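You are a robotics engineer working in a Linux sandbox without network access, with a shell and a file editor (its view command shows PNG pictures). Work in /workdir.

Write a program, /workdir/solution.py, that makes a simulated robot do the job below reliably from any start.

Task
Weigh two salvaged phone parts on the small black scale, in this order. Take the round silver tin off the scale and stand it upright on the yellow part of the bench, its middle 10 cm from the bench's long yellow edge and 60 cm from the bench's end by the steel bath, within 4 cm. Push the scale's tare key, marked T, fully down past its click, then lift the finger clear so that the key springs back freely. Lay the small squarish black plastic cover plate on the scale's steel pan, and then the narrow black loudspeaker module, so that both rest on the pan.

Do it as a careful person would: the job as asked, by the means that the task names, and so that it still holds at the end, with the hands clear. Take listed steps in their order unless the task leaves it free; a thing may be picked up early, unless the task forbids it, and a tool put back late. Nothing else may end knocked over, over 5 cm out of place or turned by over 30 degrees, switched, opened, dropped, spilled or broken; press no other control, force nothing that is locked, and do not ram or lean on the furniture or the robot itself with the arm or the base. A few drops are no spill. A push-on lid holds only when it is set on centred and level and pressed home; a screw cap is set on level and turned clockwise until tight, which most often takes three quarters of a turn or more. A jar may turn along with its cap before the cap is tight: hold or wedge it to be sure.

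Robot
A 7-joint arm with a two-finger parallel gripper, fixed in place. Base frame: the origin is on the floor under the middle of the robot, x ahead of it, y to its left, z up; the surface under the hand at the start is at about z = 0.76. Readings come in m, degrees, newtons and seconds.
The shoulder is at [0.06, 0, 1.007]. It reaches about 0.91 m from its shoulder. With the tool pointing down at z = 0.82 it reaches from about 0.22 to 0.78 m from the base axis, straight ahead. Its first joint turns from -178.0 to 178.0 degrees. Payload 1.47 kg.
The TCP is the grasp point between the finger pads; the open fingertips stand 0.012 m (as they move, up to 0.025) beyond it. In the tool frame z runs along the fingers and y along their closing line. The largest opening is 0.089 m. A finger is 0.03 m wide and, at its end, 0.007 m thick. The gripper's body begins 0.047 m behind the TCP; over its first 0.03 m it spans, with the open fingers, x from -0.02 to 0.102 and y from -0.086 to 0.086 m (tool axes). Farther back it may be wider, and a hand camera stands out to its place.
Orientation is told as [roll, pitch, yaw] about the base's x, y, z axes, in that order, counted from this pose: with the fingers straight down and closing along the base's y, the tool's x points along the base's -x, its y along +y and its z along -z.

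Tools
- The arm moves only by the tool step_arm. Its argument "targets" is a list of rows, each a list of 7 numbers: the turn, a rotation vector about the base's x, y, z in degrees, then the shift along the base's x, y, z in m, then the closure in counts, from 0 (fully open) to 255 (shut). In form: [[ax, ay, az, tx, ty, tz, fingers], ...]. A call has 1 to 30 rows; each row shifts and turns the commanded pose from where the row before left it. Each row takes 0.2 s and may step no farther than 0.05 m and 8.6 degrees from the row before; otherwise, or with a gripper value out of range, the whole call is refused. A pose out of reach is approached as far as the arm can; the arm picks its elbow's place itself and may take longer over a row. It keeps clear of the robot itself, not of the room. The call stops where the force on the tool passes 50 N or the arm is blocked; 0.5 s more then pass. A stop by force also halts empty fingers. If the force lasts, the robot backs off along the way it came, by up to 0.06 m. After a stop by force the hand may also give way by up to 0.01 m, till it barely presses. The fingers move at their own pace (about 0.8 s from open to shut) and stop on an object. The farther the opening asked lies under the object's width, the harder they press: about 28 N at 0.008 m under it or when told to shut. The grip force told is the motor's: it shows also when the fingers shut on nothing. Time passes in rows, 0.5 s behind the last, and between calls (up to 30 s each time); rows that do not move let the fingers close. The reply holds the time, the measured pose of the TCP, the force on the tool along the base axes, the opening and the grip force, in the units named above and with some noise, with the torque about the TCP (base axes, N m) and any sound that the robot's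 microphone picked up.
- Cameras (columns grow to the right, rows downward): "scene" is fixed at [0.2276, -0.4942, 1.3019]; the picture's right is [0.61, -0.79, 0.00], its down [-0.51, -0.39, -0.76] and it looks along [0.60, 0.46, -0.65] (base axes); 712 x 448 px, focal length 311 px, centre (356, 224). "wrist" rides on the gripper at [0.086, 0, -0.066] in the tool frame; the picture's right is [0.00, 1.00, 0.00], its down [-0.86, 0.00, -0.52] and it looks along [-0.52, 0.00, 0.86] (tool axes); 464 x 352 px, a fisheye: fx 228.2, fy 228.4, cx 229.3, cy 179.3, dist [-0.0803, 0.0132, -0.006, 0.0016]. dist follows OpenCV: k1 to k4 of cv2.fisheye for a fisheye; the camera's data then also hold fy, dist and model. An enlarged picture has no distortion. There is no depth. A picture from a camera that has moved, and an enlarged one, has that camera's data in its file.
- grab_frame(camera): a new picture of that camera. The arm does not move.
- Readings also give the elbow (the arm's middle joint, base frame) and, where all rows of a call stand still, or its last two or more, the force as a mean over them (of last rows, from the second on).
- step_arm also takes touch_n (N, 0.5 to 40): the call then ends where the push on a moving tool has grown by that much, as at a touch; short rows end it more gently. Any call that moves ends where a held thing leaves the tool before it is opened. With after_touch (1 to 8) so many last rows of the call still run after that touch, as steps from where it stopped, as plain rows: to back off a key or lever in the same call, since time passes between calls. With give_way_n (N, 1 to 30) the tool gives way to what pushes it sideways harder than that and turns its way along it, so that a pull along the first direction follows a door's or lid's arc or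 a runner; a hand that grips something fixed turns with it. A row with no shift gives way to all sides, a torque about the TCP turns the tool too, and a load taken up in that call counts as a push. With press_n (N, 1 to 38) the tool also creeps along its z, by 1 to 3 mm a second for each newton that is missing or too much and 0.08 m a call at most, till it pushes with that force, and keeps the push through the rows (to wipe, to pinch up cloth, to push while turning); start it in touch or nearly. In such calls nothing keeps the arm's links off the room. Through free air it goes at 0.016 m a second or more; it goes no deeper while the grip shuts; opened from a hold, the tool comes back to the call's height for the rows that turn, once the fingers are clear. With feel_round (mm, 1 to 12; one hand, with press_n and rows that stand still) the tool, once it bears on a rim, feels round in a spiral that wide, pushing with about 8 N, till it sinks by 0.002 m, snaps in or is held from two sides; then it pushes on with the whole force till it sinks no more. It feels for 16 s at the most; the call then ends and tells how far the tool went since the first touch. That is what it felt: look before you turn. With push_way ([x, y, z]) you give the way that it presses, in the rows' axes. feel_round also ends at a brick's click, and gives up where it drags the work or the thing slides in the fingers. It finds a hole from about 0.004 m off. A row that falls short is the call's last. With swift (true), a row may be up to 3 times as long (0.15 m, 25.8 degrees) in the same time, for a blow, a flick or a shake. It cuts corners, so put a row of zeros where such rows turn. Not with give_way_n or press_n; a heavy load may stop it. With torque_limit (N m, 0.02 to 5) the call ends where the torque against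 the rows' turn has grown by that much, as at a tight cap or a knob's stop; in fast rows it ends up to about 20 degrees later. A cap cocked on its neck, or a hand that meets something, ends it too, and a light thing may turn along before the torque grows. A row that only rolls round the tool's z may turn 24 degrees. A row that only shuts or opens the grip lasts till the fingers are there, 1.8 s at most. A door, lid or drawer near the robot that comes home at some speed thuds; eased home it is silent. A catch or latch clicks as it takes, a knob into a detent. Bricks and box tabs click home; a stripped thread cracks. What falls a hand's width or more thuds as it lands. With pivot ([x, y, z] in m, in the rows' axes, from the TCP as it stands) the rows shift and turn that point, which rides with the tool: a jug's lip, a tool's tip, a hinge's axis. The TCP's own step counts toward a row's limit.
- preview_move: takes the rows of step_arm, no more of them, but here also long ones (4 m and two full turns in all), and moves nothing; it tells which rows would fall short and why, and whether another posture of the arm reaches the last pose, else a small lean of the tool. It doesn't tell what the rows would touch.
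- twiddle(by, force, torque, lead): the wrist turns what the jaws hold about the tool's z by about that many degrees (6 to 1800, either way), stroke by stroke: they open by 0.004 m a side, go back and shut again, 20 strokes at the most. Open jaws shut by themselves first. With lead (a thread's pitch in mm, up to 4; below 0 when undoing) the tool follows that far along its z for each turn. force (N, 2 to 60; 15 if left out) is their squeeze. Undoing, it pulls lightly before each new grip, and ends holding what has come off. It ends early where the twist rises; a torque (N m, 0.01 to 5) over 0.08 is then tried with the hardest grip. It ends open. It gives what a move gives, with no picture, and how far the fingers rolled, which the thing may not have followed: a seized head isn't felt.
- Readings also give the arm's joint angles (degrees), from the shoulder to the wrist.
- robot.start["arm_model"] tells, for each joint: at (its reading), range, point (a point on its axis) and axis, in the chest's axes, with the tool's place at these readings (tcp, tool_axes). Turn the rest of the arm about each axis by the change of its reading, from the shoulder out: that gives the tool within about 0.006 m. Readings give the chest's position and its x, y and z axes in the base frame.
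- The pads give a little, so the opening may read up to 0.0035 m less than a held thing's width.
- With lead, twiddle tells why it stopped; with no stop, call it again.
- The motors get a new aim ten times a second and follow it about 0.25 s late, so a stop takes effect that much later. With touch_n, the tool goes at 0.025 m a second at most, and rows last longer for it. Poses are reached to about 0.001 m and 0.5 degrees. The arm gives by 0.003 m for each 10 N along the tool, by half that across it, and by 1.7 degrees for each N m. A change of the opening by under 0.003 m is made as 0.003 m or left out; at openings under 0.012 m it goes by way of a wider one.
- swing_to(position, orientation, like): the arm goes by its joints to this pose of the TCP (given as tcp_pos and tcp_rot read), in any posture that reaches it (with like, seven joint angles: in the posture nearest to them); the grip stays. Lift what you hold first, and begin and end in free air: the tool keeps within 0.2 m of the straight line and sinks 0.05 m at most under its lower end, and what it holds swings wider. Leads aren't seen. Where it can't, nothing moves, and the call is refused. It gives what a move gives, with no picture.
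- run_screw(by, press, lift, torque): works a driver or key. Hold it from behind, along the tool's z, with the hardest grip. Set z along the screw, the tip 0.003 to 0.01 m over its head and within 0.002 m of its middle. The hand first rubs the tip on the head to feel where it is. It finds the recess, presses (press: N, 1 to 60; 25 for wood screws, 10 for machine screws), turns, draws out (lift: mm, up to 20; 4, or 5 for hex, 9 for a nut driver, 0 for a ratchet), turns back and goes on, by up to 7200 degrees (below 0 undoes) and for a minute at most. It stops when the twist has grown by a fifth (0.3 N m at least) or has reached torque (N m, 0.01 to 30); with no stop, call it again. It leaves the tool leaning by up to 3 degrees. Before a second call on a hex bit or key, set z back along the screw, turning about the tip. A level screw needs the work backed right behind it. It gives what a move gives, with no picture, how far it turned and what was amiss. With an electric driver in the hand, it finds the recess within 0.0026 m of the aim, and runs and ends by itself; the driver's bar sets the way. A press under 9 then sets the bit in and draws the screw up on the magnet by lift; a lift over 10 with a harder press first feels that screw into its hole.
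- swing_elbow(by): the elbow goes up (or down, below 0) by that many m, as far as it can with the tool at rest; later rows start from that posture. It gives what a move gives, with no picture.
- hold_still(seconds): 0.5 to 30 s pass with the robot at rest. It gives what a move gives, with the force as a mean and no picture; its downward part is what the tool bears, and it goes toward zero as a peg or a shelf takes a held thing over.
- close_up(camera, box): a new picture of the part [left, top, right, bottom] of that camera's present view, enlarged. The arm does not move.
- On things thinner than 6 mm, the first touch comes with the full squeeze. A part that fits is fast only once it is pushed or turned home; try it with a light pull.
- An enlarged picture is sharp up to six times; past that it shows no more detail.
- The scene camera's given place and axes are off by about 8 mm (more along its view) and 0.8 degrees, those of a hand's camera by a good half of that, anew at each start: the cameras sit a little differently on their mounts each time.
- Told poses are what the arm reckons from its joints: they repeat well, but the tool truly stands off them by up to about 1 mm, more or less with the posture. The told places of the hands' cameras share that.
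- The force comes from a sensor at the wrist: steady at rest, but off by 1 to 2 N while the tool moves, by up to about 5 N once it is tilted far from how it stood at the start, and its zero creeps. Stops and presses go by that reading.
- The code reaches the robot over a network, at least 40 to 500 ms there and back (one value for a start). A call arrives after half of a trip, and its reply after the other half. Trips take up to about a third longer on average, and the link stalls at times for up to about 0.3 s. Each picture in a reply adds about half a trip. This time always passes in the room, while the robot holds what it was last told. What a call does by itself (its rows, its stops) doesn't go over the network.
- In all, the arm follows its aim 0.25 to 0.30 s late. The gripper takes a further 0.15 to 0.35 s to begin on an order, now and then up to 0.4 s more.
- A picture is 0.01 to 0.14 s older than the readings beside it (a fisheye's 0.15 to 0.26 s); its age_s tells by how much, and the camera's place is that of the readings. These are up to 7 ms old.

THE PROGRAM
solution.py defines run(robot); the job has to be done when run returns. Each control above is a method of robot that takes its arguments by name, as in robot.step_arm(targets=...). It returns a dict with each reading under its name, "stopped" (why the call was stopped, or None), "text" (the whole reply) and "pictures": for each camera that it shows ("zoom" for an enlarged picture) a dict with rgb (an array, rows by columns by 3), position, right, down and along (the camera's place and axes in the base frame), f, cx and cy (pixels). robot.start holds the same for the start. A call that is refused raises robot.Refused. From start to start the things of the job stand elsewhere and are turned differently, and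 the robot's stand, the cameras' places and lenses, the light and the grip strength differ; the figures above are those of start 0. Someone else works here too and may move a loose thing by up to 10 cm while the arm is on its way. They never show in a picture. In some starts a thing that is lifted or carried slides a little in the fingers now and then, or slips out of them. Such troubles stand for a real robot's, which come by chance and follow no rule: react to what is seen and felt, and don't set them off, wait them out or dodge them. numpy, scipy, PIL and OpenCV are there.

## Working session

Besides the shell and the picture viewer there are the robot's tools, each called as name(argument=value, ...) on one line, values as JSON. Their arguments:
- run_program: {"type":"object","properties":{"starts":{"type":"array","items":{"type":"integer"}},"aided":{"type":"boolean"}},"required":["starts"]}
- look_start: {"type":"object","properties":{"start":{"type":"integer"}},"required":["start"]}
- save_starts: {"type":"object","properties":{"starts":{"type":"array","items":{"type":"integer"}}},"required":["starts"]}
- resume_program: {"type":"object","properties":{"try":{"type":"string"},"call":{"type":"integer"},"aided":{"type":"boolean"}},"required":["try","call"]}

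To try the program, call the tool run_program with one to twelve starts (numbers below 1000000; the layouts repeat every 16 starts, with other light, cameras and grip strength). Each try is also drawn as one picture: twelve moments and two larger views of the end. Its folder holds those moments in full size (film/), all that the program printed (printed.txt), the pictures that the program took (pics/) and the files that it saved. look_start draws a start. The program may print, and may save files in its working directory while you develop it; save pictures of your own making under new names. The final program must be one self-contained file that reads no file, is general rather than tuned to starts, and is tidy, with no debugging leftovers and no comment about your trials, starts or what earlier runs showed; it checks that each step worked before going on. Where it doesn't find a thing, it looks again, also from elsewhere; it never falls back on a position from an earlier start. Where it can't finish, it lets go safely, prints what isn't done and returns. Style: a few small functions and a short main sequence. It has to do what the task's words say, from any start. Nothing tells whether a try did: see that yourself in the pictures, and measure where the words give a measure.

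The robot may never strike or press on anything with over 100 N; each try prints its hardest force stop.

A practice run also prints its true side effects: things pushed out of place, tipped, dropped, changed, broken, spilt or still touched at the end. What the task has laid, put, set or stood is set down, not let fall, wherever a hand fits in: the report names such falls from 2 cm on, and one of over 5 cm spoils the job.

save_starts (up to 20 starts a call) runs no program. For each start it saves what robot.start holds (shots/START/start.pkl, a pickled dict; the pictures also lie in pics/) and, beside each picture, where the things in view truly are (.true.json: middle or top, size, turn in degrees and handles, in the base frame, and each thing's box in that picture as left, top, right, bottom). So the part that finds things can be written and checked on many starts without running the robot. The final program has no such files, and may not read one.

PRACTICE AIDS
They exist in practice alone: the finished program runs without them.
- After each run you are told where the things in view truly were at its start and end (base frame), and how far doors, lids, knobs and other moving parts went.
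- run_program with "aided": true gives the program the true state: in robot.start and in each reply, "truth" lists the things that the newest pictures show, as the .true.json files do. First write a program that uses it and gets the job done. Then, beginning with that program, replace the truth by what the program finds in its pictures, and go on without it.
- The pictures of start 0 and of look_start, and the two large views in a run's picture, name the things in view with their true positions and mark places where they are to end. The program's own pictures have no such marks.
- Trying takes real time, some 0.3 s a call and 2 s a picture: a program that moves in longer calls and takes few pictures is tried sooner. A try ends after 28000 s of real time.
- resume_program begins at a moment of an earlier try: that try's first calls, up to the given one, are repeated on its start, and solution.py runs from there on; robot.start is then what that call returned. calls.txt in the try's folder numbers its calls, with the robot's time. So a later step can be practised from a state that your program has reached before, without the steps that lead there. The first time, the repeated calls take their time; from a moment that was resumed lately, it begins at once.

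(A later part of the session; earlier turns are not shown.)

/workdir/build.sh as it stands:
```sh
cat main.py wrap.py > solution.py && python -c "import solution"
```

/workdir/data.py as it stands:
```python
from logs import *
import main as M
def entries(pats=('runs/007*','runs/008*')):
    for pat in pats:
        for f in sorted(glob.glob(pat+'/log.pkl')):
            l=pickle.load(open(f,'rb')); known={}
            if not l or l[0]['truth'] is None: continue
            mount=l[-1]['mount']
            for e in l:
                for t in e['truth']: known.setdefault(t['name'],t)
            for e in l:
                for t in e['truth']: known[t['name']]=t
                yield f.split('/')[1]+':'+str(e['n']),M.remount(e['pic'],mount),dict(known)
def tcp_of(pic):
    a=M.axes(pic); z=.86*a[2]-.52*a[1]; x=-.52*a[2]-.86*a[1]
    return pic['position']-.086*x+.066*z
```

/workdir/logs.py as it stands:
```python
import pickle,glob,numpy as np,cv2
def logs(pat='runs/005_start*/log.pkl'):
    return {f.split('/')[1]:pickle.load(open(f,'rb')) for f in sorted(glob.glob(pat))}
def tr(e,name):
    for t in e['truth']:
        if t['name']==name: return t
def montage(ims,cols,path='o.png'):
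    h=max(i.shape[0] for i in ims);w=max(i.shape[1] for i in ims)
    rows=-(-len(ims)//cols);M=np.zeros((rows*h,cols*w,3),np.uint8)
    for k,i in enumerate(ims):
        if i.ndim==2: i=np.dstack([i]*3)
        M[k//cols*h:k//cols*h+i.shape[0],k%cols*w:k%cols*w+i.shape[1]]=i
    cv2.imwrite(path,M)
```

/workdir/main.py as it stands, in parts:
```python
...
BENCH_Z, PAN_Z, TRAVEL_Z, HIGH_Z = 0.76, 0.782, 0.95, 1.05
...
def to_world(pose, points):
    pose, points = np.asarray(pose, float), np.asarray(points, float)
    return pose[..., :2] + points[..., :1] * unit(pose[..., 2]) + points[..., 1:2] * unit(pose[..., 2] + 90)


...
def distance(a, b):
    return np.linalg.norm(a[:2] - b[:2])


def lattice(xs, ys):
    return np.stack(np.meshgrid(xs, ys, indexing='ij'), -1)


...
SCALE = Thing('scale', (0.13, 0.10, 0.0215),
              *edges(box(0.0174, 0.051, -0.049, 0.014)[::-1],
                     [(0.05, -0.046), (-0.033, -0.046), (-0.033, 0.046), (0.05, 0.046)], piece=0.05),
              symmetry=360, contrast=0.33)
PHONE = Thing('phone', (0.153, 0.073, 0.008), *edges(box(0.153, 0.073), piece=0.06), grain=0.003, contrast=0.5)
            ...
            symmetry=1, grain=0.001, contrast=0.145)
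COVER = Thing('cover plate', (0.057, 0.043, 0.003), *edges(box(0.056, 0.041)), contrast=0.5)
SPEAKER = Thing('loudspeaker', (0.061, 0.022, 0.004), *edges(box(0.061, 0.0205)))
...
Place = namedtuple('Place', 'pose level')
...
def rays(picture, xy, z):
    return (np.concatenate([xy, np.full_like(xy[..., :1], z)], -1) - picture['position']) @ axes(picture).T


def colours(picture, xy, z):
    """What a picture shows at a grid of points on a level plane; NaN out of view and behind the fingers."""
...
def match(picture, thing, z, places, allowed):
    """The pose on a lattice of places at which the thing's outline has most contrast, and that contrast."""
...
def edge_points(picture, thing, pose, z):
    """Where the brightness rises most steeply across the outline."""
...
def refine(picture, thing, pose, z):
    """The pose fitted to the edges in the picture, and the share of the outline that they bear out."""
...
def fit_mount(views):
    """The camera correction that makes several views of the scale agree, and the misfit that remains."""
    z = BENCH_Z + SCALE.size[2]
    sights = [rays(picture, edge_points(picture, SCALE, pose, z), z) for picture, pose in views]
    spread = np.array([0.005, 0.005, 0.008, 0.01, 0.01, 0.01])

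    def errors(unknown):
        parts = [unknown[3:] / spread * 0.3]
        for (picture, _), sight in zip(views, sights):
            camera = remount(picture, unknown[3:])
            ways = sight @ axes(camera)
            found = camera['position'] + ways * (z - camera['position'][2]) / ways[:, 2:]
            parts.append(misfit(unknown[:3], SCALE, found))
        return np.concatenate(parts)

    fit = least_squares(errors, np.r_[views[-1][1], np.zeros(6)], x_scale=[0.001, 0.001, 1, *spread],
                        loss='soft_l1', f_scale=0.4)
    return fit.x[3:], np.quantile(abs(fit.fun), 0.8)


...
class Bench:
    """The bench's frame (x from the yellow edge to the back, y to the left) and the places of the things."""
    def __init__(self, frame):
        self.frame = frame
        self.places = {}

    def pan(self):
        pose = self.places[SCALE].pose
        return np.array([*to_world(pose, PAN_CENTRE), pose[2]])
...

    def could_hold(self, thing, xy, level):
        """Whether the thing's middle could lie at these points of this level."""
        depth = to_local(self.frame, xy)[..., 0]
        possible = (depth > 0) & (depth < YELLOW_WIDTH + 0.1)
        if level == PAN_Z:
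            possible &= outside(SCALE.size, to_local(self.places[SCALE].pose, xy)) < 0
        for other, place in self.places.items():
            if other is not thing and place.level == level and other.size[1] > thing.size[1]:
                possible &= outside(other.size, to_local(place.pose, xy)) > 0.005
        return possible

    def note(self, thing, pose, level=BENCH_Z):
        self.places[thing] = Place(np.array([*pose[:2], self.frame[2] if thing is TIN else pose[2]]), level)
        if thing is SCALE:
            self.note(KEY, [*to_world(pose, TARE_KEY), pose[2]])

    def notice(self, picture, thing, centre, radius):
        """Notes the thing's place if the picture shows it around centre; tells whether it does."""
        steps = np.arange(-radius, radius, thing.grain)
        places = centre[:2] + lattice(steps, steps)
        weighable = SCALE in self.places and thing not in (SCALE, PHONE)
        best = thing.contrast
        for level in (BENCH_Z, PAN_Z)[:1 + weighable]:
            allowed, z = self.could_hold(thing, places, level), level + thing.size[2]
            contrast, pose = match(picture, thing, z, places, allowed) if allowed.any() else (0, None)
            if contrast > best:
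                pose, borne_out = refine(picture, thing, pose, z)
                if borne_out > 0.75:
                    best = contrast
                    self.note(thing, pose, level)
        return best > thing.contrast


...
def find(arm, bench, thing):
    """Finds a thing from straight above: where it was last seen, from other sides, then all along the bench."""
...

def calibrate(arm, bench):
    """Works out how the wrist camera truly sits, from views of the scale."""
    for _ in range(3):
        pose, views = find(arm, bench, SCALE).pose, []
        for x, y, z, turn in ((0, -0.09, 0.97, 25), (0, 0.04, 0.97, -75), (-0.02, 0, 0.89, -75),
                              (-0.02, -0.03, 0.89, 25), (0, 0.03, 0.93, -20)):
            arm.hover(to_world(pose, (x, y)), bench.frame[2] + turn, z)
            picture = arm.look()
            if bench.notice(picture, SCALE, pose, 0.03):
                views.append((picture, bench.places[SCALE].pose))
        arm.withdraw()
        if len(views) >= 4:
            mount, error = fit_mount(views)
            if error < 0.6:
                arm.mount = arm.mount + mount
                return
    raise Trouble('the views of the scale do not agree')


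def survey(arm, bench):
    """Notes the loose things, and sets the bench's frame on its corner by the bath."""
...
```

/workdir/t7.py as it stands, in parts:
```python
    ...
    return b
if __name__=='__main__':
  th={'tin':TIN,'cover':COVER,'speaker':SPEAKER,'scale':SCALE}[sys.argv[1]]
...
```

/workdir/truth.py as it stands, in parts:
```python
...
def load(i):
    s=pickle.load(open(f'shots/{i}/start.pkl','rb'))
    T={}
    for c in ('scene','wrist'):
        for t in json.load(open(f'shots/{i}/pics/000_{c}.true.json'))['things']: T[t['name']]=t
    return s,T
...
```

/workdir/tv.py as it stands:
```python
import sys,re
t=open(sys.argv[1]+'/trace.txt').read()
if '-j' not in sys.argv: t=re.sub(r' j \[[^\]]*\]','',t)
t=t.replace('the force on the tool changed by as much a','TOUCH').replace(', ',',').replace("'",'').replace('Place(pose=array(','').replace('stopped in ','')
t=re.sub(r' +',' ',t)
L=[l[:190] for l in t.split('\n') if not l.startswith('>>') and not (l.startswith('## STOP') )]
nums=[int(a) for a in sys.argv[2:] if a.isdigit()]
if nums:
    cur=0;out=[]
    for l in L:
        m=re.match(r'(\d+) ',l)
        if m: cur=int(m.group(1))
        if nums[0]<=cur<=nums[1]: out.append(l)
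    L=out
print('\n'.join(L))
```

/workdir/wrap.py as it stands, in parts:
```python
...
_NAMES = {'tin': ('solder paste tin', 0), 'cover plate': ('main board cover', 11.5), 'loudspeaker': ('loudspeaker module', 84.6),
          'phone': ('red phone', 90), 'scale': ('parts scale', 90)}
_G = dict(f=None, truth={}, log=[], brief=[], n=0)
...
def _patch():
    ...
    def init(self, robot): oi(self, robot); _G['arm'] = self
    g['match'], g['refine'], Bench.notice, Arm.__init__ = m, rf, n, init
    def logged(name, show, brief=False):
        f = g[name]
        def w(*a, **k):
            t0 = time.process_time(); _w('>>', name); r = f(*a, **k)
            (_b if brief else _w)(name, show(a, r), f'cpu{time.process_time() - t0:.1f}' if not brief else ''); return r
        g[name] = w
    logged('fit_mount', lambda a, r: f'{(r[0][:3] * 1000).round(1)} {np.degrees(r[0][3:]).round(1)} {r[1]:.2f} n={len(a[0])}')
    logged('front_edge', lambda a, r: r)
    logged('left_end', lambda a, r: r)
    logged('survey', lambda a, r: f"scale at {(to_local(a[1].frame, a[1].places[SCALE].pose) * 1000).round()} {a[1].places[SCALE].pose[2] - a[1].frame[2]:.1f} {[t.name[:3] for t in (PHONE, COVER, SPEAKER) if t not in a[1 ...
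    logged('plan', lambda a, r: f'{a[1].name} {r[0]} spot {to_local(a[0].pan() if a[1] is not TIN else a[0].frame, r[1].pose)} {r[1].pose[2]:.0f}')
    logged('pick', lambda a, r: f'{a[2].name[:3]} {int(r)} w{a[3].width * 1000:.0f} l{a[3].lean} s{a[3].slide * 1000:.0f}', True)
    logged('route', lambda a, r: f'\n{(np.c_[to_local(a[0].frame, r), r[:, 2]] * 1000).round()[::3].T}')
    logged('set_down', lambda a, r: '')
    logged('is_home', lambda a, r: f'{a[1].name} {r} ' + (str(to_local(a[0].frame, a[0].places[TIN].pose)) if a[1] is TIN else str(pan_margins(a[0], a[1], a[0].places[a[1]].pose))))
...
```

```bash
cd /workdir && python tv.py runs/013_start51 | grep -v "step_\|LOOK" | cut -c1-150; for d in runs/01[0123]_start*; do echo -n "${d#runs/} "; grep "^fit_mount" $d/trace.txt | sed -E 's/.*\] ([0-9.]+) n=([0-9]).*/\1(\2)/' | tr '\n' ' '; echo -n "; "; done
```

```text
2 swing 0 2.5 [0.3675,0.3281,1.0497] [-0.2,-0.2,21.9] F [-0.1,0.1,0.5] o 0.0887 0.1 
front_edge (np.float32(0.26305866),array([ 0.2934, 0.2934,45. ])) cpu0.3
 see scale 0.15 False [0.33] 
 see scale 0.15 True [0.37,b0.88] [ 0.0714, 0.6661,45.6513]),level=0.76) err [ 7.4 -5.9] 0.7 z [0.76,0.782] tilt 0
 see scale 0.15 False [0.31] 
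 see scale 0.15 False [0.13] 
 see scale 0.15 False [0.08] 
 see scale 0.15 False [0.06] 
 see scale 0.15 False [0.08] 
 see scale 0.15 True [0.47,b0.77] [ 0.0597, 0.6725,44.5262]),level=0.76) err [-4.3 0.5] -0.5 z [0.76,0.782] tilt 0
 see scale 0.15 True [0.49,b0.88] [ 0.0593, 0.6714,44.4102]),level=0.76) err [-4.7 -0.6] -0.6 z [0.76,0.782] tilt 0
 see scale 0.03 True [0.37,b0.79] [ 0.07 , 0.6675,45.6371]),level=0.76) err [ 6. -4.5] 0.6 z [0.76,0.782] tilt 0
 see scale 0.03 True [0.52,b0.83] [ 0.058 , 0.6698,44.3961]),level=0.76) err [-6. -2.2] -0.6 z [0.76,0.782] tilt 0
 see scale 0.03 False [0.36,b0.62] 
 see scale 0.03 False [0.32] 
 see scale 0.03 True [0.35,b0.79] [ 0.0628, 0.6687,44.6616]),level=0.76) err [-1.2 -3.3] -0.3 z [0.76,0.782] tilt 0
 see scale 0.15 False [0.32] 
 see scale 0.15 True [0.47,b0.81] [ 0.0603, 0.6694,44.2219]),level=0.76) err [-3.7 -2.6] -0.8 z [0.76,0.782] tilt 0
 see scale 0.03 False [0.37,b0.73] 
 see scale 0.03 True [0.48,b0.88] [ 0.0585, 0.6697,44.245 ]),level=0.76) err [-5.5 -2.3] -0.8 z [0.76,0.782] tilt 0
 see scale 0.03 False [0.38,b0.75] 
 see scale 0.03 True [0.34,b0.92] [ 0.0671, 0.6687,45.7135]),level=0.76) err [ 3.1 -3.3] 0.7 z [0.76,0.782] tilt 0
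 see scale 0.03 True [0.35,b0.83] [ 0.063 , 0.6697,44.6902]),level=0.76) err [-1. -2.3] -0.3 z [0.76,0.782] tilt 0
 see scale 0.15 True [0.33,b0.85] [ 0.0659, 0.6678,44.8497]),level=0.76) err [ 1.9 -4.2] -0.2 z [0.76,0.782] tilt 0
 see scale 0.03 True [0.37,b0.81] [ 0.0703, 0.6675,45.5204]),level=0.76) err [ 6.3 -4.5] 0.5 z [0.76,0.782] tilt 0
 see scale 0.03 True [0.52,b0.85] [ 0.0593, 0.6706,44.1968]),level=0.76) err [-4.7 -1.4] -0.8 z [0.76,0.782] tilt 0
 see scale 0.03 False [0.34,b0.67] 
 see scale 0.03 False [0.33] 
 see scale 0.03 True [0.35,b0.77] [ 0.0625, 0.6686,44.7665]),level=0.76) err [-1.5 -3.4] -0.2 z [0.76,0.782] tilt 0

010_start18 0.34(5) ; 010_start19 0.37(5) ; 010_start22 0.37(5) ; 010_start23 0.50(5) ; 010_start24 0.35(5) ; 010_start25 0.34(5) ; 010_start26 0.35(5) ; 010_start30 0.28(5) ; 011_start27 0.36(5) ; 011_start28 0.33(5) ; 011_start29 0.36(5) ; 011_start31 0.31(5) ; 011_start43 0.49(5) ; 011_start44 0.30(5) ; 011_start45 0.31(5) ; 011_start47 0.36(5) ; 012_start32 0.42(5) ; 012_start33 0.35(5) ; 012_start34 0.33(5) ; 012_start35 ; 012_start36 0.34(5) ; 012_start37 0.36(5) ; 012_start38 0.34(5) ; 012_start39 0.35(5) ; 012_start40 0.32(5) ; 012_start41 0.32(5) ; 012_start42 0.32(5) ; 012_start46 0.32(5) ; 013_start35 0.30(5) ; 013_start38 0.32(5) ; 013_start48 0.33(5) ; 013_start49 0.33(5) ; 013_start50 0.29(5) ; 013_start51 ; 013_start52 0.35(5) ; 013_start53 0.34(5) ; 013_start54 0.36(4) ; 013_start55 0.27(5) ; 
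```

```bash
cd /workdir && python - <<'E'
from logs import *
import main as M
l=pickle.load(open('runs/013_start51/log.pkl','rb'))
ims=[]
for e in l[2:8]:
    p=e['pic']; pose=np.array([0.064,0.672,45.])
    g=M.to_world(pose,M.lattice(np.arange(-.08,.08,.0005),np.arange(-.07,.07,.0005)))
    c=np.nan_to_num(M.colours(p,g,0.7815)).astype(np.uint8)[...,::-1]
    ims.append(np.ascontiguousarray(c))
montage(ims,3)
E
```

```text
(no output)
```

View /workdir/o.png

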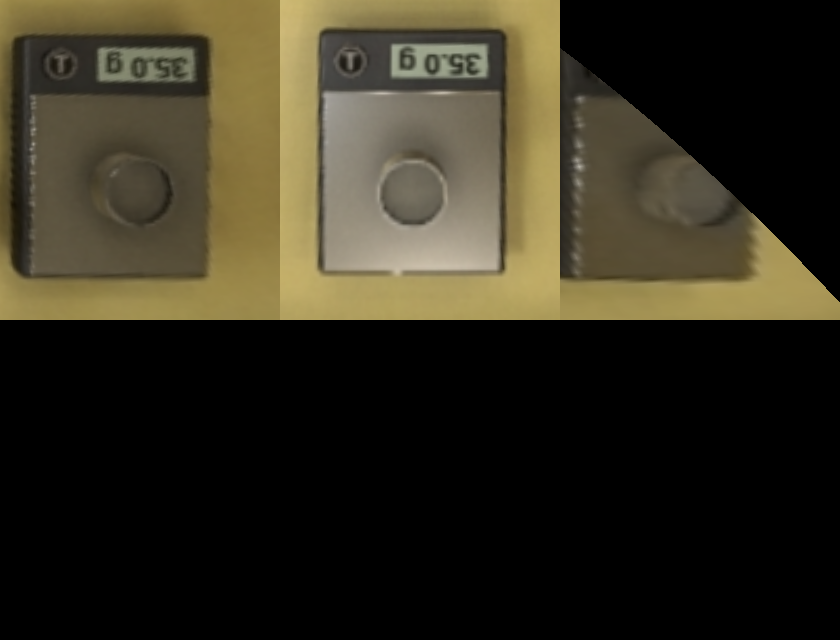

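```bash
cd /workdir && python - <<'E'
from logs import *
R=[]
for f in sorted(glob.glob('runs/0[01]*/log.pkl')):
    l=pickle.load(open(f,'rb'))
    if l and 'mount' in l[-1] and abs(l[-1]['mount']).sum()>0: R.append(np.r_[l[-1]['mount'][:3]*1000,np.degrees(l[-1]['mount'][3:])])
R=np.array(R); np.set_printoptions(precision=1,suppress=True,linewidth=200)
print(len(R),R.mean(0),R.std(0),abs(R).max(0)); print(np.sort(R[:,2]))
E
python - <<'E'
s=open('/workdir/main.py').read()
def rep(a,b):
    global s
    assert s.count(a)==1,(s.count(a),a)
    s=s.replace(a,b)
rep("""    z = BENCH_Z + SCALE.size[2]
    sights = [rays(picture, edge_points(picture, SCALE, pose, z), z) for picture, pose in views]
""","""    top = SCALE.size[2]
    sights = [rays(picture, edge_points(picture, SCALE, pose, level + top), level + top)
              for picture, (pose, level) in views]
""")
rep("ways * (z - camera['position'][2])","ways * (BENCH_Z + top - camera['position'][2])")
rep("np.r_[views[-1][1], np.zeros(6)]","np.r_[views[-1][1].pose, np.zeros(6)]")
rep("views.append((picture, bench.places[SCALE].pose))","views.append((picture, bench.places[SCALE]))")
rep("""        self.places = {}

""","""        self.places = {}
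        self.calibrated = False

""")
rep("""    def could_hold(self""","""    def levels(self, thing):
        \"\"\"Where a thing may stand. To a camera that is not calibrated the bench may seem higher or lower.\"\"\"
        if not self.calibrated:
            return BENCH_Z + np.linspace(-0.018, 0.018, 5)
        return [BENCH_Z] if thing in (SCALE, PHONE) else [BENCH_Z, PAN_Z]

    def could_hold(self""")
rep("""        weighable = SCALE in self.places and thing not in (SCALE, PHONE)
""","")
rep("for level in (BENCH_Z, PAN_Z)[:1 + weighable]:","for level in self.levels(thing):")
rep("""                arm.mount = arm.mount + mount
                return
""","""                arm.mount, bench.calibrated = mount, True
                return
""")
rep("""    calibrate(arm, bench)
    survey(arm, bench)
""","""    calibrate(arm, bench)
    find(arm, bench, SCALE)
    survey(arm, bench)
""")
open('/workdir/main.py','w').write(s)
E
cd /workdir; cat > t8.py <<'E'
# offline calibration benchmark
from logs import *
import main as M,sys,re,time
from multiprocessing import Pool
def one(f):
    l=pickle.load(open(f,'rb'))
    if not l: return ''
    tx=open(f.replace('log.pkl','trace.txt')).read()
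    ns=[int(n) for n in re.findall(r'(\d+) LOOK\n   see scale 0.03',tx)][:5]
    n15=[int(n) for n in re.findall(r'(\d+) LOOK\n   see scale 0.15',tx) if int(n)<ns[0]]
    known={}
    for e in l:
        for t in e['truth']: known.setdefault(t['name'],t)
    t=known['parts scale']; pose=np.array([*t['centre'][:2],t['yaw']+90])
    frame=np.array([*M.to_world(pose,(-0.1,0.38)),pose[2]])
    seen=[]; om=M.match
    def m(*a):
        r=om(*a); seen.append(r[0]); return r
    M.match=m
    b=M.Bench(frame); views=[]; cs=[]
    for e in l:
        if e['n'] in ns:
            seen.clear()
            if b.notice(e['pic'],M.SCALE,pose,0.03): views.append((e['pic'],b.places[M.SCALE]))
            cs.append(max(seen))
    false=[]
    t0=time.process_time()
    for e in [e for e in l if e['n']>ns[-1]][:4]:
        from data import tcp_of
        xy=tcp_of(e['pic'])[:2]
        if np.linalg.norm(xy-pose[:2])>0.25:
            seen.clear(); r=M.Bench(frame).notice(e['pic'],M.SCALE,xy,0.15); false.append(f'{max(seen):.2f}'+'!'*r)
    M.match=om
    mt,err=M.fit_mount(views)
    return f"{f[5:16]} n{len(views)} minc {min(cs):.2f} err {err:.2f} {np.round(mt[:3]*1000,1)} was {np.round(l[-1]['mount'][:3]*1000,1)} false {' '.join(false)} cpu {(time.process_time()-t0)/max(1,len(false)):.1f}"
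if __name__=='__main__':
    with Pool(8) as p:
        for r in p.map(one,sorted(sum([glob.glob(a+'/log.pkl') for a in sys.argv[1:]],[]))): print(r)
E
python t8.py 'runs/013*' runs/010_start23 runs/011_start43 runs/012_start32 runs/012_start42
```

```text
43 [-1.2 -0.3 -1.9  0.4 -0.3 -0. ] [3.3 2.3 5.2 0.3 0.4 0.4] [ 7.4  5.7 11.2  1.   1.2  1.2]
[-11.2  -9.4  -8.3  -8.   -8.   -7.5  -7.5  -7.2  -7.1  -7.   -6.4  -6.3  -6.3  -6.1  -5.1  -4.8  -4.3  -3.7  -3.1  -3.   -1.5  -1.1  -1.1  -1.1  -0.7  -0.7  -0.6  -0.6   0.1   0.2   0.6   0.6   0.7
   0.9   1.5   3.1   3.6   4.8   5.4   6.4   8.4   8.9  11.1]
010_start23 n5 minc 0.39 err 0.53 [-0.6 -3.5 -6.1] was [-0.7 -3.3 -6.1] false 0.10 cpu 0.7
011_start43 n5 minc 0.38 err 0.31 [ -1.2  -0.6 -11. ] was [-0.3 -0.4 -8.3] false 0.12 cpu 0.7
012_start32 n5 minc 0.47 err 0.42 [-2.5 -2.6 -0.6] was [-2.4 -2.6 -0.6] false 0.11 cpu 0.7
012_start42 n3 minc 0.51 err 0.32 [8.9 3.3 5.6] was [7.1 3.2 5.4] false 0.10 cpu 0.7
013_start35 n5 minc 0.38 err 0.29 [ 3.3 -1.7  6.4] was [ 3.2 -1.5  6.4] false 0.13 cpu 0.7
013_start38 n5 minc 0.38 err 0.33 [4.3 0.2 0.6] was [4.3 0.1 0.6] false 0.13 cpu 0.7
013_start48 n5 minc 0.38 err 0.33 [-3.8 -0.7 -4.9] was [-3.8 -0.7 -4.8] false 0.10 cpu 0.7
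013_start49 n5 minc 0.38 err 0.33 [-4.7 -0.8  3.2] was [-4.6 -0.6  3.1] false 0.12 cpu 0.7
013_start50 n5 minc 0.39 err 0.30 [ 0.6  5.7 -7.1] was [ 0.6  5.7 -7.1] false 0.11 cpu 0.7
013_start51 n5 minc 0.38 err 0.28 [  3.5   1.5 -11.3] was [0. 0. 0.] false  cpu 0.0
013_start52 n5 minc 0.37 err 0.35 [-3.2 -3.8 -5.1] was [-3.3 -3.8 -5.1] false 0.12 cpu 0.7
013_start53 n5 minc 0.41 err 0.34 [-0.3 -0.9  3.6] was [-0.3 -0.9  3.6] false 0.12 cpu 0.7
013_start54 n5 minc 0.44 err 0.33 [ 1.7 -1.8 12.1] was [ 0.2 -3.2 11.1] false 0.13 cpu 0.7
013_start55 n5 minc 0.37 err 0.29 [-2.2  1.  -8.1] was [-2.4  1.2 -7.5] false 0.11 cpu 0.7
```

```bash
cd /workdir && python - <<'E'
s=open('/workdir/main.py').read()
def rep(a,b):
    global s
    assert s.count(a)==1,(s.count(a),a)
    s=s.replace(a,b)
rep('''    """The camera correction that makes several views of the scale agree, and the misfit that remains."""''',
    '''    """The scale's pose and the camera correction that make several views agree, and the misfit that remains."""''')
rep("return fit.x[3:], np.quantile","return fit.x[:3], fit.x[3:], np.quantile")
rep("""            mount, error = fit_mount(views)
            if error < 0.6:
                arm.mount, bench.calibrated = mount, True
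""","""            pose, mount, error = fit_mount(views)
            if error < 0.9:
                arm.mount, bench.calibrated = mount, True
                bench.note(SCALE, pose)
""")
rep("""    find(arm, bench, SCALE)
    survey(arm, bench)
""","""    survey(arm, bench)
""")
rep("symmetry=360, contrast=0.33)","symmetry=360, contrast=0.3)")
open('/workdir/main.py','w').write(s)
w=open('wrap.py').read()
w=w.replace("f'{(r[0][:3] * 1000).round(1)} {np.degrees(r[0][3:]).round(1)} {r[1]:.2f} n={len(a[0])}'","f'{(r[1][:3] * 1000).round(1)} {np.degrees(r[1][3:]).round(1)} {r[2]:.2f} n={len(a[0])}'")
open('wrap.py','w').write(w)
E
sed -i 's/mt,err=M.fit_mount/_,mt,err=M.fit_mount/' t8.py; sh build.sh
for d in runs/01[0123]_start*; do echo -n "${d#runs/}: "; grep -E "^   see [a-z ]+ 0.(15|015) False" $d/trace.txt | sed -E 's/   see ([a-z]{3})[a-z ]* 0\.([0-9]+) False (\[[^]]*\]).*/\1\2\3/' | tr -d "' " | tr '\n' ' '; echo; done | cut -c1-330
```

```text
010_start18: cov015[0.08] 
010_start19: lou015[0.11] 
010_start22: 
010_start23: cov015[0.15] 
010_start24: 
010_start25: 
010_start26: cov015[0.08] 
010_start30: sca15[0.33] sca15[0.16] sca15[0.07] sca15[0.06] sca15[0.06] sca15[0.08] 
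011_start27: cov15[0.08,0.49] cov15[0.08,0.49] 
011_start28: 
011_start29: cov015[0.05] 
011_start31: 
011_start43: 
011_start44: 
011_start45: 
011_start47: 
012_start32: 
012_start33: 
012_start34: 
012_start35: 
012_start36: tin015[0.03] 
012_start37: 
012_start38: tin015[0.02] 
012_start39: 
012_start40: 
012_start41: 
012_start42: 
012_start46: 
013_start35: cov015[0.04] 
013_start38: cov015[0.06] 
013_start48: cov15[0.14,0.44] cov15[0.15,0.49] cov15[0.16,0.48] cov15[0.15,0.4] cov15[0.16,0.18] cov15[0.08] cov15[0.04] cov15[0.04] cov15[0.04] sca15[0.28] cov15[0.08,0.43] 
013_start49: tin015[0.03] 
013_start50: sca15[0.33] sca15[0.14] sca15[0.11] sca15[0.1] sca15[0.1] sca15[0.06] 
013_start51: sca15[0.33] sca15[0.31] sca15[0.13] sca15[0.08] sca15[0.06] sca15[0.08] sca15[0.32] 
013_start52: cov015[0.07] 
013_start53: 
013_start54: 
013_start55: sca15[0.31] sca15[0.32] sca15[0.1] sca15[0.09] sca15[0.07] sca15[0.06] tin015[0.03] cov15[0.08,0.49] cov15[0.08,0.48] 
```

```bash
cd /workdir && cat > t9.py <<'E'
# true and false scores per thing and level over all logged pictures
from data import *
import sys,os
from multiprocessing import Pool
N={M.TIN:('solder paste tin',0),M.COVER:('main board cover',11.5),M.SPEAKER:('loudspeaker module',84.6),M.PHONE:('red phone',90),M.SCALE:('parts scale',90)}
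AUG=os.environ.get('AUG','')
def aug(pic,k):
    if not AUG: return pic
    rng=np.random.default_rng(k); im=pic['rgb'].astype('f')
    for a in AUG.split(','):
        v=float(a[1:])
        if a[0]=='b': im=cv2.GaussianBlur(im,(0,0),v)
        if a[0]=='g': im=im*v
        if a[0]=='n': im=im+rng.normal(0,v,im.shape)
    return dict(pic,rgb=np.clip(im,0,255).astype(np.uint8))
def one(d):
    out=[]
    for k,(tag,pic,known) in enumerate(entries([d])):
        tcp=tcp_of(pic)
        if tcp[2]>1.01 or 'parts scale' not in known: continue
        if abs(np.asarray(pic['position'])).sum()==0: continue
        pic=aug(pic,k)
        t=known['parts scale']; sp=np.array([*t['centre'][:2],t['yaw']+90])
        b=M.Bench(np.array([*M.to_world(sp,(-0.1,0.38)),sp[2]])); b.calibrated=True
        P={}
        for th,(n,off) in N.items():
            if n in known:
                t=known[n]; P[th]=M.Place(np.array([*t['centre'][:2],t['yaw']+off]),M.PAN_Z if t['centre'][2]>0.778 else M.BENCH_Z)
                b.note(th,*P[th])
        low=tcp[2]<0.87
        for th in (M.TIN,M.COVER,M.SPEAKER):
            if th not in P: continue
            near=M.distance(tcp,P[th].pose)<(0.02 if low else 0.05)
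            if low and not near: continue
            rad=0.015 if low else 0.15
            steps=np.arange(-rad,rad,th.grain); places=(P[th].pose[:2] if low else tcp[:2])+M.lattice(steps,steps)
            dist=np.linalg.norm(places-P[th].pose[:2],axis=-1)
            for level in (M.BENCH_Z,M.PAN_Z):
                al=b.could_hold(th,places,level); z=level+th.size[2]
                for kind,mask in (('true',dist<0.006),('false',dist>0.012)):
                    if kind=='true' and (not near or level!=P[th].level): continue
                    if kind=='false' and (low or (k%2 and not near)): continue
                    if not (al&mask).any(): continue
                    if kind=='true':
                        st=np.arange(-0.006,0.006,th.grain); pl=P[th].pose[:2]+M.lattice(st,st)
                        c,pose=M.match(pic,th,z,pl,np.ones(pl.shape[:2],bool))
                    else: c,pose=M.match(pic,th,z,places,al&mask)
                    bo=0;e=0
                    if pose is not None:
                        pose,bo=M.refine(pic,th,pose,z); e=M.distance(pose,P[th].pose)
                    own=near and kind=='false' and e<0.04
                    out.append((th.name,level,kind+('-own' if own else ''),low,float(c),float(bo),tag,e))
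    return out
if __name__=='__main__':
    ds=sorted(sum([glob.glob(a) for a in sys.argv[1:]],[]))
    ds=[d for d in ds if (lambda l: l and abs(l[-1]['mount']).sum()>0)(pickle.load(open(d+'/log.pkl','rb')))]
    with Pool(os.cpu_count()) as p: R=sum(p.map(one,ds,1),[])
    pickle.dump(R,open('t9.pkl','wb'))
    for key in sorted({r[:4] for r in R}):
        rs=[r for r in R if r[:4]==key]
        if key[2]=='true':
            a=sorted(rs,key=lambda r:r[4]); bb=sorted(rs,key=lambda r:r[5])
            print(key,len(rs),'low c',' '.join(f'{r[4]:.2f}({r[6][9:]})' for r in a[:4]),f'q10 {a[len(a)//10][4]:.2f} med {a[len(a)//2][4]:.2f} low b',' '.join(f'{r[5]:.2f}' for r in bb[:4]))
        else:
            a=sorted([r for r in rs if r[5]>0.75],key=lambda r:-r[4])
            print(key,len(rs),f'max {max(r[4] for r in rs):.2f} borne:',' '.join(f'{r[4]:.2f}({r[6][9:]})' for r in a[:4]))
E
nproc; time OMP_NUM_THREADS=1 python t9.py 'runs/01[0123]*'
```

```text
2
('cover plate', 0.76, 'false', np.False_) 396 max 0.29 borne: 0.29(32:47) 0.29(18:69) 0.28(18:23) 0.27(54:25)
('cover plate', 0.76, 'false-own', np.False_) 72 max 0.31 borne: 0.31(23:63) 0.29(23:72) 0.27(35:25) 0.27(35:64)
('cover plate', 0.76, 'true', np.False_) 68 low c 0.72(47:25) 0.72(38:101) 0.77(38:77) 0.77(45:24) q10 0.79 med 0.87 low b 0.95 0.97 0.97 0.97
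('cover plate', 0.76, 'true', np.True_) 47 low c 0.83(38:104) 0.88(26:76) 0.89(22:78) 0.89(55:89) q10 0.90 med 0.94 low b 0.95 0.95 0.95 0.97
('cover plate', 0.782, 'false', np.False_) 237 max 0.45 borne: 0.45(29:136) 0.44(24:127) 0.42(52:114) 0.36(41:119)
('cover plate', 0.782, 'false-own', np.False_) 88 max 0.52 borne: 0.52(35:93) 0.49(40:87) 0.49(40:111) 0.48(42:110)
('cover plate', 0.782, 'true', np.False_) 90 low c 0.42(48:128) 0.45(48:84) 0.48(55:132) 0.48(55:106) q10 0.51 med 0.74 low b 0.90 0.93 0.93 0.95
('cover plate', 0.782, 'true', np.True_) 1 low c 0.94(29:98) q10 0.94 med 0.94 low b 1.00
('loudspeaker', 0.76, 'false', np.False_) 417 max 0.51 borne: 0.51(54:29) 0.50(25:16) 0.47(41:15) 0.46(26:64)
('loudspeaker', 0.76, 'false-own', np.False_) 48 max 0.52 borne: 0.52(54:87) 0.47(38:162) 0.46(38:140) 0.45(35:110)
('loudspeaker', 0.76, 'true', np.False_) 48 low c 0.79(27:85) 0.79(50:99) 0.79(33:84) 0.81(44:21) q10 0.81 med 0.88 low b 0.94 0.94 0.97 0.97
('loudspeaker', 0.76, 'true', np.True_) 41 low c 0.53(38:132) 0.56(38:165) 0.73(37:90) 0.74(34:101) q10 0.77 med 0.88 low b 0.88 0.91 0.91 0.91
('loudspeaker', 0.782, 'false', np.False_) 271 max 0.38 borne: 0.38(50:120) 0.37(27:109) 0.36(23:11) 0.35(36:10)
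('loudspeaker', 0.782, 'false-own', np.False_) 63 max 0.55 borne: 0.55(49:131) 0.50(18:128) 0.48(18:130) 0.48(35:131)
('loudspeaker', 0.782, 'true', np.False_) 63 low c 0.71(55:132) 0.72(39:105) 0.72(27:107) 0.72(27:105) q10 0.73 med 0.78 low b 0.88 0.91 0.91 0.91
('tin', 0.76, 'false', np.False_) 482 max 0.14 borne: 0.14(43:10) 0.13(32:47) 0.12(45:11) 0.12(48:6)
('tin', 0.76, 'false-own', np.False_) 63 max 0.07 borne: 0.07(32:108) 0.06(47:48) 0.06(40:46) 0.06(40:113)
('tin', 0.76, 'true', np.False_) 64 low c 0.22(55:70) 0.22(27:111) 0.23(55:136) 0.23(31:110) q10 0.24 med 0.26 low b 1.00 1.00 1.00 1.00
('tin', 0.782, 'false', np.False_) 309 max 0.16 borne: 0.16(27:19) 0.10(38:4) 0.10(43:4) 0.10(38:19)
('tin', 0.782, 'false-own', np.False_) 106 max 0.07 borne: 0.07(48:18) 0.07(38:34) 0.07(27:16) 0.07(18:14)
('tin', 0.782, 'true', np.False_) 277 low c 0.14(31:20) 0.16(27:19) 0.16(22:19) 0.16(19:19) q10 0.23 med 0.32 low b 1.00 1.00 1.00 1.00
('tin', 0.782, 'true', np.True_) 36 low c 0.58(40:30) 0.58(54:32) 0.60(31:31) 0.60(29:30) q10 0.60 med 0.66 low b 1.00 1.00 1.00 1.00
real	1m11.995s
user	2m12.884s
sys	0m4.893s
```

```bash
cd /workdir && sed -i "s/\*edges(box(0.056, 0.041)), contrast=0.5)/*edges(box(0.056, 0.041)), contrast=0.36)/" main.py && for a in b0.8,n5 g0.65,n5 g1.35; do echo == $a; AUG=$a OMP_NUM_THREADS=1 python t9.py 'runs/013*' 'runs/011*' | grep -v "own" | sed 's/np.False_/hi/; s/np.True_/lo/' | cut -c1-170; done
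```

```text
== b0.8,n5
('cover plate', 0.76, 'false', hi) 186 max 0.25 borne: 0.25(52:70) 0.24(53:23) 0.23(29:73) 0.23(35:48)
('cover plate', 0.76, 'true', hi) 32 low c 0.64(47:25) 0.65(38:101) 0.68(45:24) 0.69(38:77) q10 0.69 med 0.77 low b 0.97 0.97 0.97 0.97
('cover plate', 0.76, 'true', lo) 20 low c 0.80(38:104) 0.85(55:89) 0.87(47:65) 0.88(48:67) q10 0.87 med 0.94 low b 0.93 0.95 0.97 0.97
('cover plate', 0.782, 'false', hi) 108 max 0.41 borne: 0.41(52:114) 0.40(29:136) 0.35(48:86) 0.33(55:130)
('cover plate', 0.782, 'true', hi) 46 low c 0.40(48:88) 0.40(48:128) 0.43(48:84) 0.43(55:132) q10 0.44 med 0.63 low b 0.90 0.93 0.93 0.95
('cover plate', 0.782, 'true', lo) 1 low c 0.90(29:98) q10 0.90 med 0.90 low b 1.00
('loudspeaker', 0.76, 'false', hi) 202 max 0.43 borne: 0.43(54:29) 0.40(29:73) 0.39(31:47) 0.38(35:64)
('loudspeaker', 0.76, 'true', hi) 23 low c 0.72(50:99) 0.72(44:21) 0.72(27:85) 0.73(53:46) q10 0.72 med 0.77 low b 0.94 0.97 0.97 0.97
('loudspeaker', 0.76, 'true', lo) 18 low c 0.74(45:86) 0.78(55:113) 0.78(28:90) 0.79(53:89) q10 0.78 med 0.84 low b 0.91 0.91 0.94 0.94
('loudspeaker', 0.782, 'false', hi) 130 max 0.33 borne: 0.33(27:109) 0.33(50:120) 0.32(47:105) 0.29(45:105)
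('loudspeaker', 0.782, 'true', hi) 28 low c 0.65(55:132) 0.66(27:107) 0.66(27:105) 0.67(38:141) q10 0.66 med 0.71 low b 0.91 0.94 0.94 0.94
('tin', 0.76, 'false', hi) 232 max 0.14 borne: 0.14(43:10) 0.13(45:11) 0.13(27:10) 0.12(47:12)
('tin', 0.76, 'true', hi) 34 low c 0.18(55:70) 0.18(27:111) 0.19(55:136) 0.19(31:110) q10 0.19 med 0.21 low b 0.98 1.00 1.00 1.00
('tin', 0.782, 'false', hi) 149 max 0.20 borne: 0.20(55:19) 0.19(55:21) 0.18(27:4) 0.17(27:19)
('tin', 0.782, 'true', hi) 134 low c 0.11(31:20) 0.12(27:19) 0.13(35:21) 0.13(45:20) q10 0.18 med 0.25 low b 0.98 0.98 0.98 1.00
('tin', 0.782, 'true', lo) 17 low c 0.56(54:32) 0.56(31:31) 0.56(45:31) 0.56(29:30) q10 0.56 med 0.60 low b 1.00 1.00 1.00 1.00
== g0.65,n5
('cover plate', 0.76, 'false', hi) 187 max 0.27 borne: 0.27(52:70) 0.26(54:25) 0.26(53:23) 0.25(31:47)
('cover plate', 0.76, 'true', hi) 32 low c 0.69(47:25) 0.69(38:101) 0.73(38:77) 0.74(45:24) q10 0.74 med 0.82 low b 0.95 0.97 0.97 0.97
('cover plate', 0.76, 'true', lo) 20 low c 0.79(38:104) 0.85(55:89) 0.86(48:67) 0.87(47:65) q10 0.86 med 0.93 low b 0.95 0.95 0.95 0.97
('cover plate', 0.782, 'false', hi) 106 max 0.43 borne: 0.43(29:136) 0.40(52:114) 0.33(55:130) 0.31(49:131)
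('cover plate', 0.782, 'true', hi) 46 low c 0.40(48:128) 0.42(48:84) 0.45(48:88) 0.46(55:132) q10 0.46 med 0.68 low b 0.93 0.93 0.93 0.95
('cover plate', 0.782, 'true', lo) 1 low c 0.91(29:98) q10 0.91 med 0.91 low b 1.00
('loudspeaker', 0.76, 'false', hi) 202 max 0.49 borne: 0.49(54:29) 0.43(54:21) 0.42(35:64) 0.42(38:27)
('loudspeaker', 0.76, 'true', hi) 23 low c 0.75(27:85) 0.77(50:99) 0.78(44:21) 0.78(53:46) q10 0.78 med 0.81 low b 0.94 0.97 0.97 0.97
('loudspeaker', 0.76, 'true', lo) 18 low c 0.75(45:86) 0.78(53:89) 0.78(28:90) 0.79(44:88) q10 0.78 med 0.82 low b 0.91 0.91 0.94 0.94
('loudspeaker', 0.782, 'false', hi) 130 max 0.36 borne: 0.36(50:120) 0.36(27:109) 0.33(47:105) 0.32(29:10)
('loudspeaker', 0.782, 'true', hi) 28 low c 0.68(27:105) 0.68(27:107) 0.69(55:132) 0.70(38:141) q10 0.69 med 0.75 low b 0.88 0.91 0.94 0.94
('tin', 0.76, 'false', hi) 233 max 0.14 borne: 0.14(43:10) 0.14(48:48) 0.13(45:11) 0.12(38:122)
('tin', 0.76, 'true', hi) 34 low c 0.21(55:70) 0.21(27:111) 0.22(31:110) 0.22(55:136) q10 0.22 med 0.26 low b 1.00 1.00 1.00 1.00
('tin', 0.782, 'false', hi) 149 max 0.19 borne: 0.19(27:19) 0.11(38:19) 0.10(38:4) 0.10(43:4)
('tin', 0.782, 'true', hi) 134 low c 0.14(31:20) 0.15(27:19) 0.17(45:20) 0.17(35:21) q10 0.21 med 0.31 low b 0.98 0.98 1.00 1.00
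('tin', 0.782, 'true', lo) 17 low c 0.56(54:32) 0.58(31:31) 0.58(29:30) 0.59(45:31) q10 0.58 med 0.63 low b 1.00 1.00 1.00 1.00
== g1.35
('cover plate', 0.76, 'false', hi) 189 max 0.28 borne: 0.28(54:25) 0.28(53:23) 0.27(29:73) 0.26(50:12)
('cover plate', 0.76, 'true', hi) 32 low c 0.72(38:101) 0.74(47:25) 0.78(38:77) 0.78(55:86) q10 0.78 med 0.84 low b 0.95 0.97 0.97 0.97
('cover plate', 0.76, 'true', lo) 20 low c 0.85(38:104) 0.92(47:65) 0.92(55:89) 0.92(52:75) q10 0.92 med 1.00 low b 0.95 0.95 0.95 0.97
('cover plate', 0.782, 'false', hi) 109 max 0.46 borne: 0.46(29:136) 0.43(52:114) 0.39(48:130) 0.37(48:86)
('cover plate', 0.782, 'true', hi) 46 low c 0.44(48:128) 0.47(48:84) 0.48(55:132) 0.49(48:86) q10 0.50 med 0.72 low b 0.90 0.90 0.93 0.95
('cover plate', 0.782, 'true', lo) 1 low c 0.88(29:98) q10 0.88 med 0.88 low b 1.00
('loudspeaker', 0.76, 'false', hi) 202 max 0.53 borne: 0.53(54:29) 0.47(54:16) 0.46(54:21) 0.45(35:64)
('loudspeaker', 0.76, 'true', hi) 23 low c 0.78(50:99) 0.79(55:110) 0.81(27:85) 0.81(44:21) q10 0.81 med 0.86 low b 0.94 0.94 0.97 0.97
('loudspeaker', 0.76, 'true', lo) 18 low c 0.79(45:86) 0.83(55:113) 0.83(28:90) 0.83(53:89) q10 0.83 med 0.89 low b 0.91 0.91 0.91 0.94
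('loudspeaker', 0.782, 'false', hi) 131 max 0.39 borne: 0.39(50:120) 0.35(47:105) 0.33(27:109) 0.33(53:27)
('loudspeaker', 0.782, 'true', hi) 28 low c 0.69(55:134) 0.72(55:132) 0.74(38:141) 0.74(27:107) q10 0.74 med 0.80 low b 0.88 0.91 0.91 0.91
('tin', 0.76, 'false', hi) 232 max 0.13 borne: 0.13(43:10) 0.12(45:11) 0.11(47:12) 0.11(43:107)
('tin', 0.76, 'true', hi) 34 low c 0.22(55:70) 0.23(27:111) 0.23(55:136) 0.23(31:110) q10 0.23 med 0.27 low b 1.00 1.00 1.00 1.00
('tin', 0.782, 'false', hi) 148 max 0.17 borne: 0.17(27:19) 0.10(47:21) 0.10(38:141) 0.10(38:19)
('tin', 0.782, 'true', hi) 134 low c 0.14(31:20) 0.16(27:19) 0.18(35:21) 0.18(45:20) q10 0.23 med 0.32 low b 1.00 1.00 1.00 1.00
('tin', 0.782, 'true', lo) 17 low c 0.50(29:30) 0.54(54:32) 0.55(49:40) 0.55(50:45) q10 0.54 med 0.58 low b 1.00 1.00 1.00 1.00
```

```bash
cd /workdir && python - <<'E'
import re,glob,numpy as np
T={d[5:]:open(d+'/trace.txt').read() for d in sorted(glob.glob('runs/01[0123]*'))}
def show(name,pat,f=float,n=10,rev=False):
    v=sorted([(f(m),k[9:]) for k,t in T.items() for m in re.findall(pat,t)],reverse=rev)
    print(name,len(v),' '.join(f'{a:.2f}({k})' for a,k in v[:n]),'med %.2f'%v[len(v)//2][0])
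mx=lambda s:max(float(x) for x in s.replace("'",'').split(',') if 'b' not in x)
mb=lambda s:min(float(x.strip()[1:]) for x in s.replace("'",'').split(',') if 'b' in x)
show('tin',r'see tin 0.15 True \[([^\]]*)\]',mx)
show('scale',r'see scale 0.15 True \[([^\]]*)\]',mx)
show('scale03',r'see scale 0.03 True \[([^\]]*)\]',mx)
show('phone',r'see phone 0.16 True \[([^\]]*)\]',mx)
show('front',r'front_edge \(np.float\d+\(([\d.]+)\)')
show('end',r'left_end \(np.float\d+\(([\d.]+)\)')
print([k for k,t in T.items() if t.count('left_end (')>1],[k for k,t in T.items() if t.count('swing')>1],[k for k,t in T.items() if 'see phone 0.16 True' not in t])
show('tin goal err',r'is_home tin True \[([^\]]*)\]',lambda s:1000*np.linalg.norm(np.array(s.split(),float)-[.1,-.6]),rev=True)
show('cover rim',r'is_home cover plate True \(np.float64\(([-\d.e]+)\)',lambda s:1000*float(s))
show('spk rim',r'is_home loudspeaker True \(np.float64\(([-\d.e]+)\)',lambda s:1000*float(s))
show('spk room',r'is_home loudspeaker True \(np.float64\([-\d.e]+\), np.float64\(([-\d.e]+)\)',lambda s:1000*float(s))
E
```

```text
tin 108 0.21(31) 0.22(19) 0.22(27) 0.22(38) 0.22(55) 0.22(55) 0.23(31) 0.23(47) 0.23(55) 0.24(18) med 0.27
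scale 246 0.33(34) 0.33(34) 0.33(43) 0.33(51) 0.34(19) 0.34(30) 0.34(34) 0.34(37) 0.34(55) 0.35(19) med 0.58
scale03 191 0.33(31) 0.34(51) 0.34(54) 0.35(22) 0.35(34) 0.35(34) 0.35(38) 0.35(38) 0.35(46) 0.35(51) med 0.49
phone 49 0.58(34) 0.64(55) 0.69(37) 1.16(50) 1.17(46) 1.17(55) 1.19(27) 1.19(33) 1.20(19) 1.20(43) med 1.25
front 73 0.13(23) 0.14(49) 0.17(35) 0.19(33) 0.20(54) 0.21(37) 0.24(43) 0.26(50) 0.26(51) 0.26(18) med 0.47
end 36 0.20(31) 0.21(49) 0.21(28) 0.21(19) 0.21(39) 0.21(34) 0.21(47) 0.21(41) 0.21(18) 0.21(50) med 0.22
[] [] ['012_start35', '013_start51']
tin goal err 64 11.44(37) 11.26(37) 8.54(53) 8.30(53) 4.21(22) 3.65(24) 2.52(42) 2.50(30) 2.30(42) 2.28(45) med 1.25
cover rim 72 -0.12(48) 0.17(22) 0.19(48) 0.40(22) 0.62(54) 0.62(54) 0.65(27) 0.84(27) 0.85(55) 1.10(55) med 2.96
spk rim 36 -0.37(35) 3.04(36) 3.11(29) 3.38(33) 3.66(34) 3.96(50) 3.99(24) 4.08(52) 4.32(39) 4.36(23) med 5.49
spk room 36 8.73(38) 10.16(34) 10.27(29) 10.33(33) 10.70(35) 11.49(23) 12.01(40) 12.29(25) 12.48(50) 12.55(42) med 14.26
```

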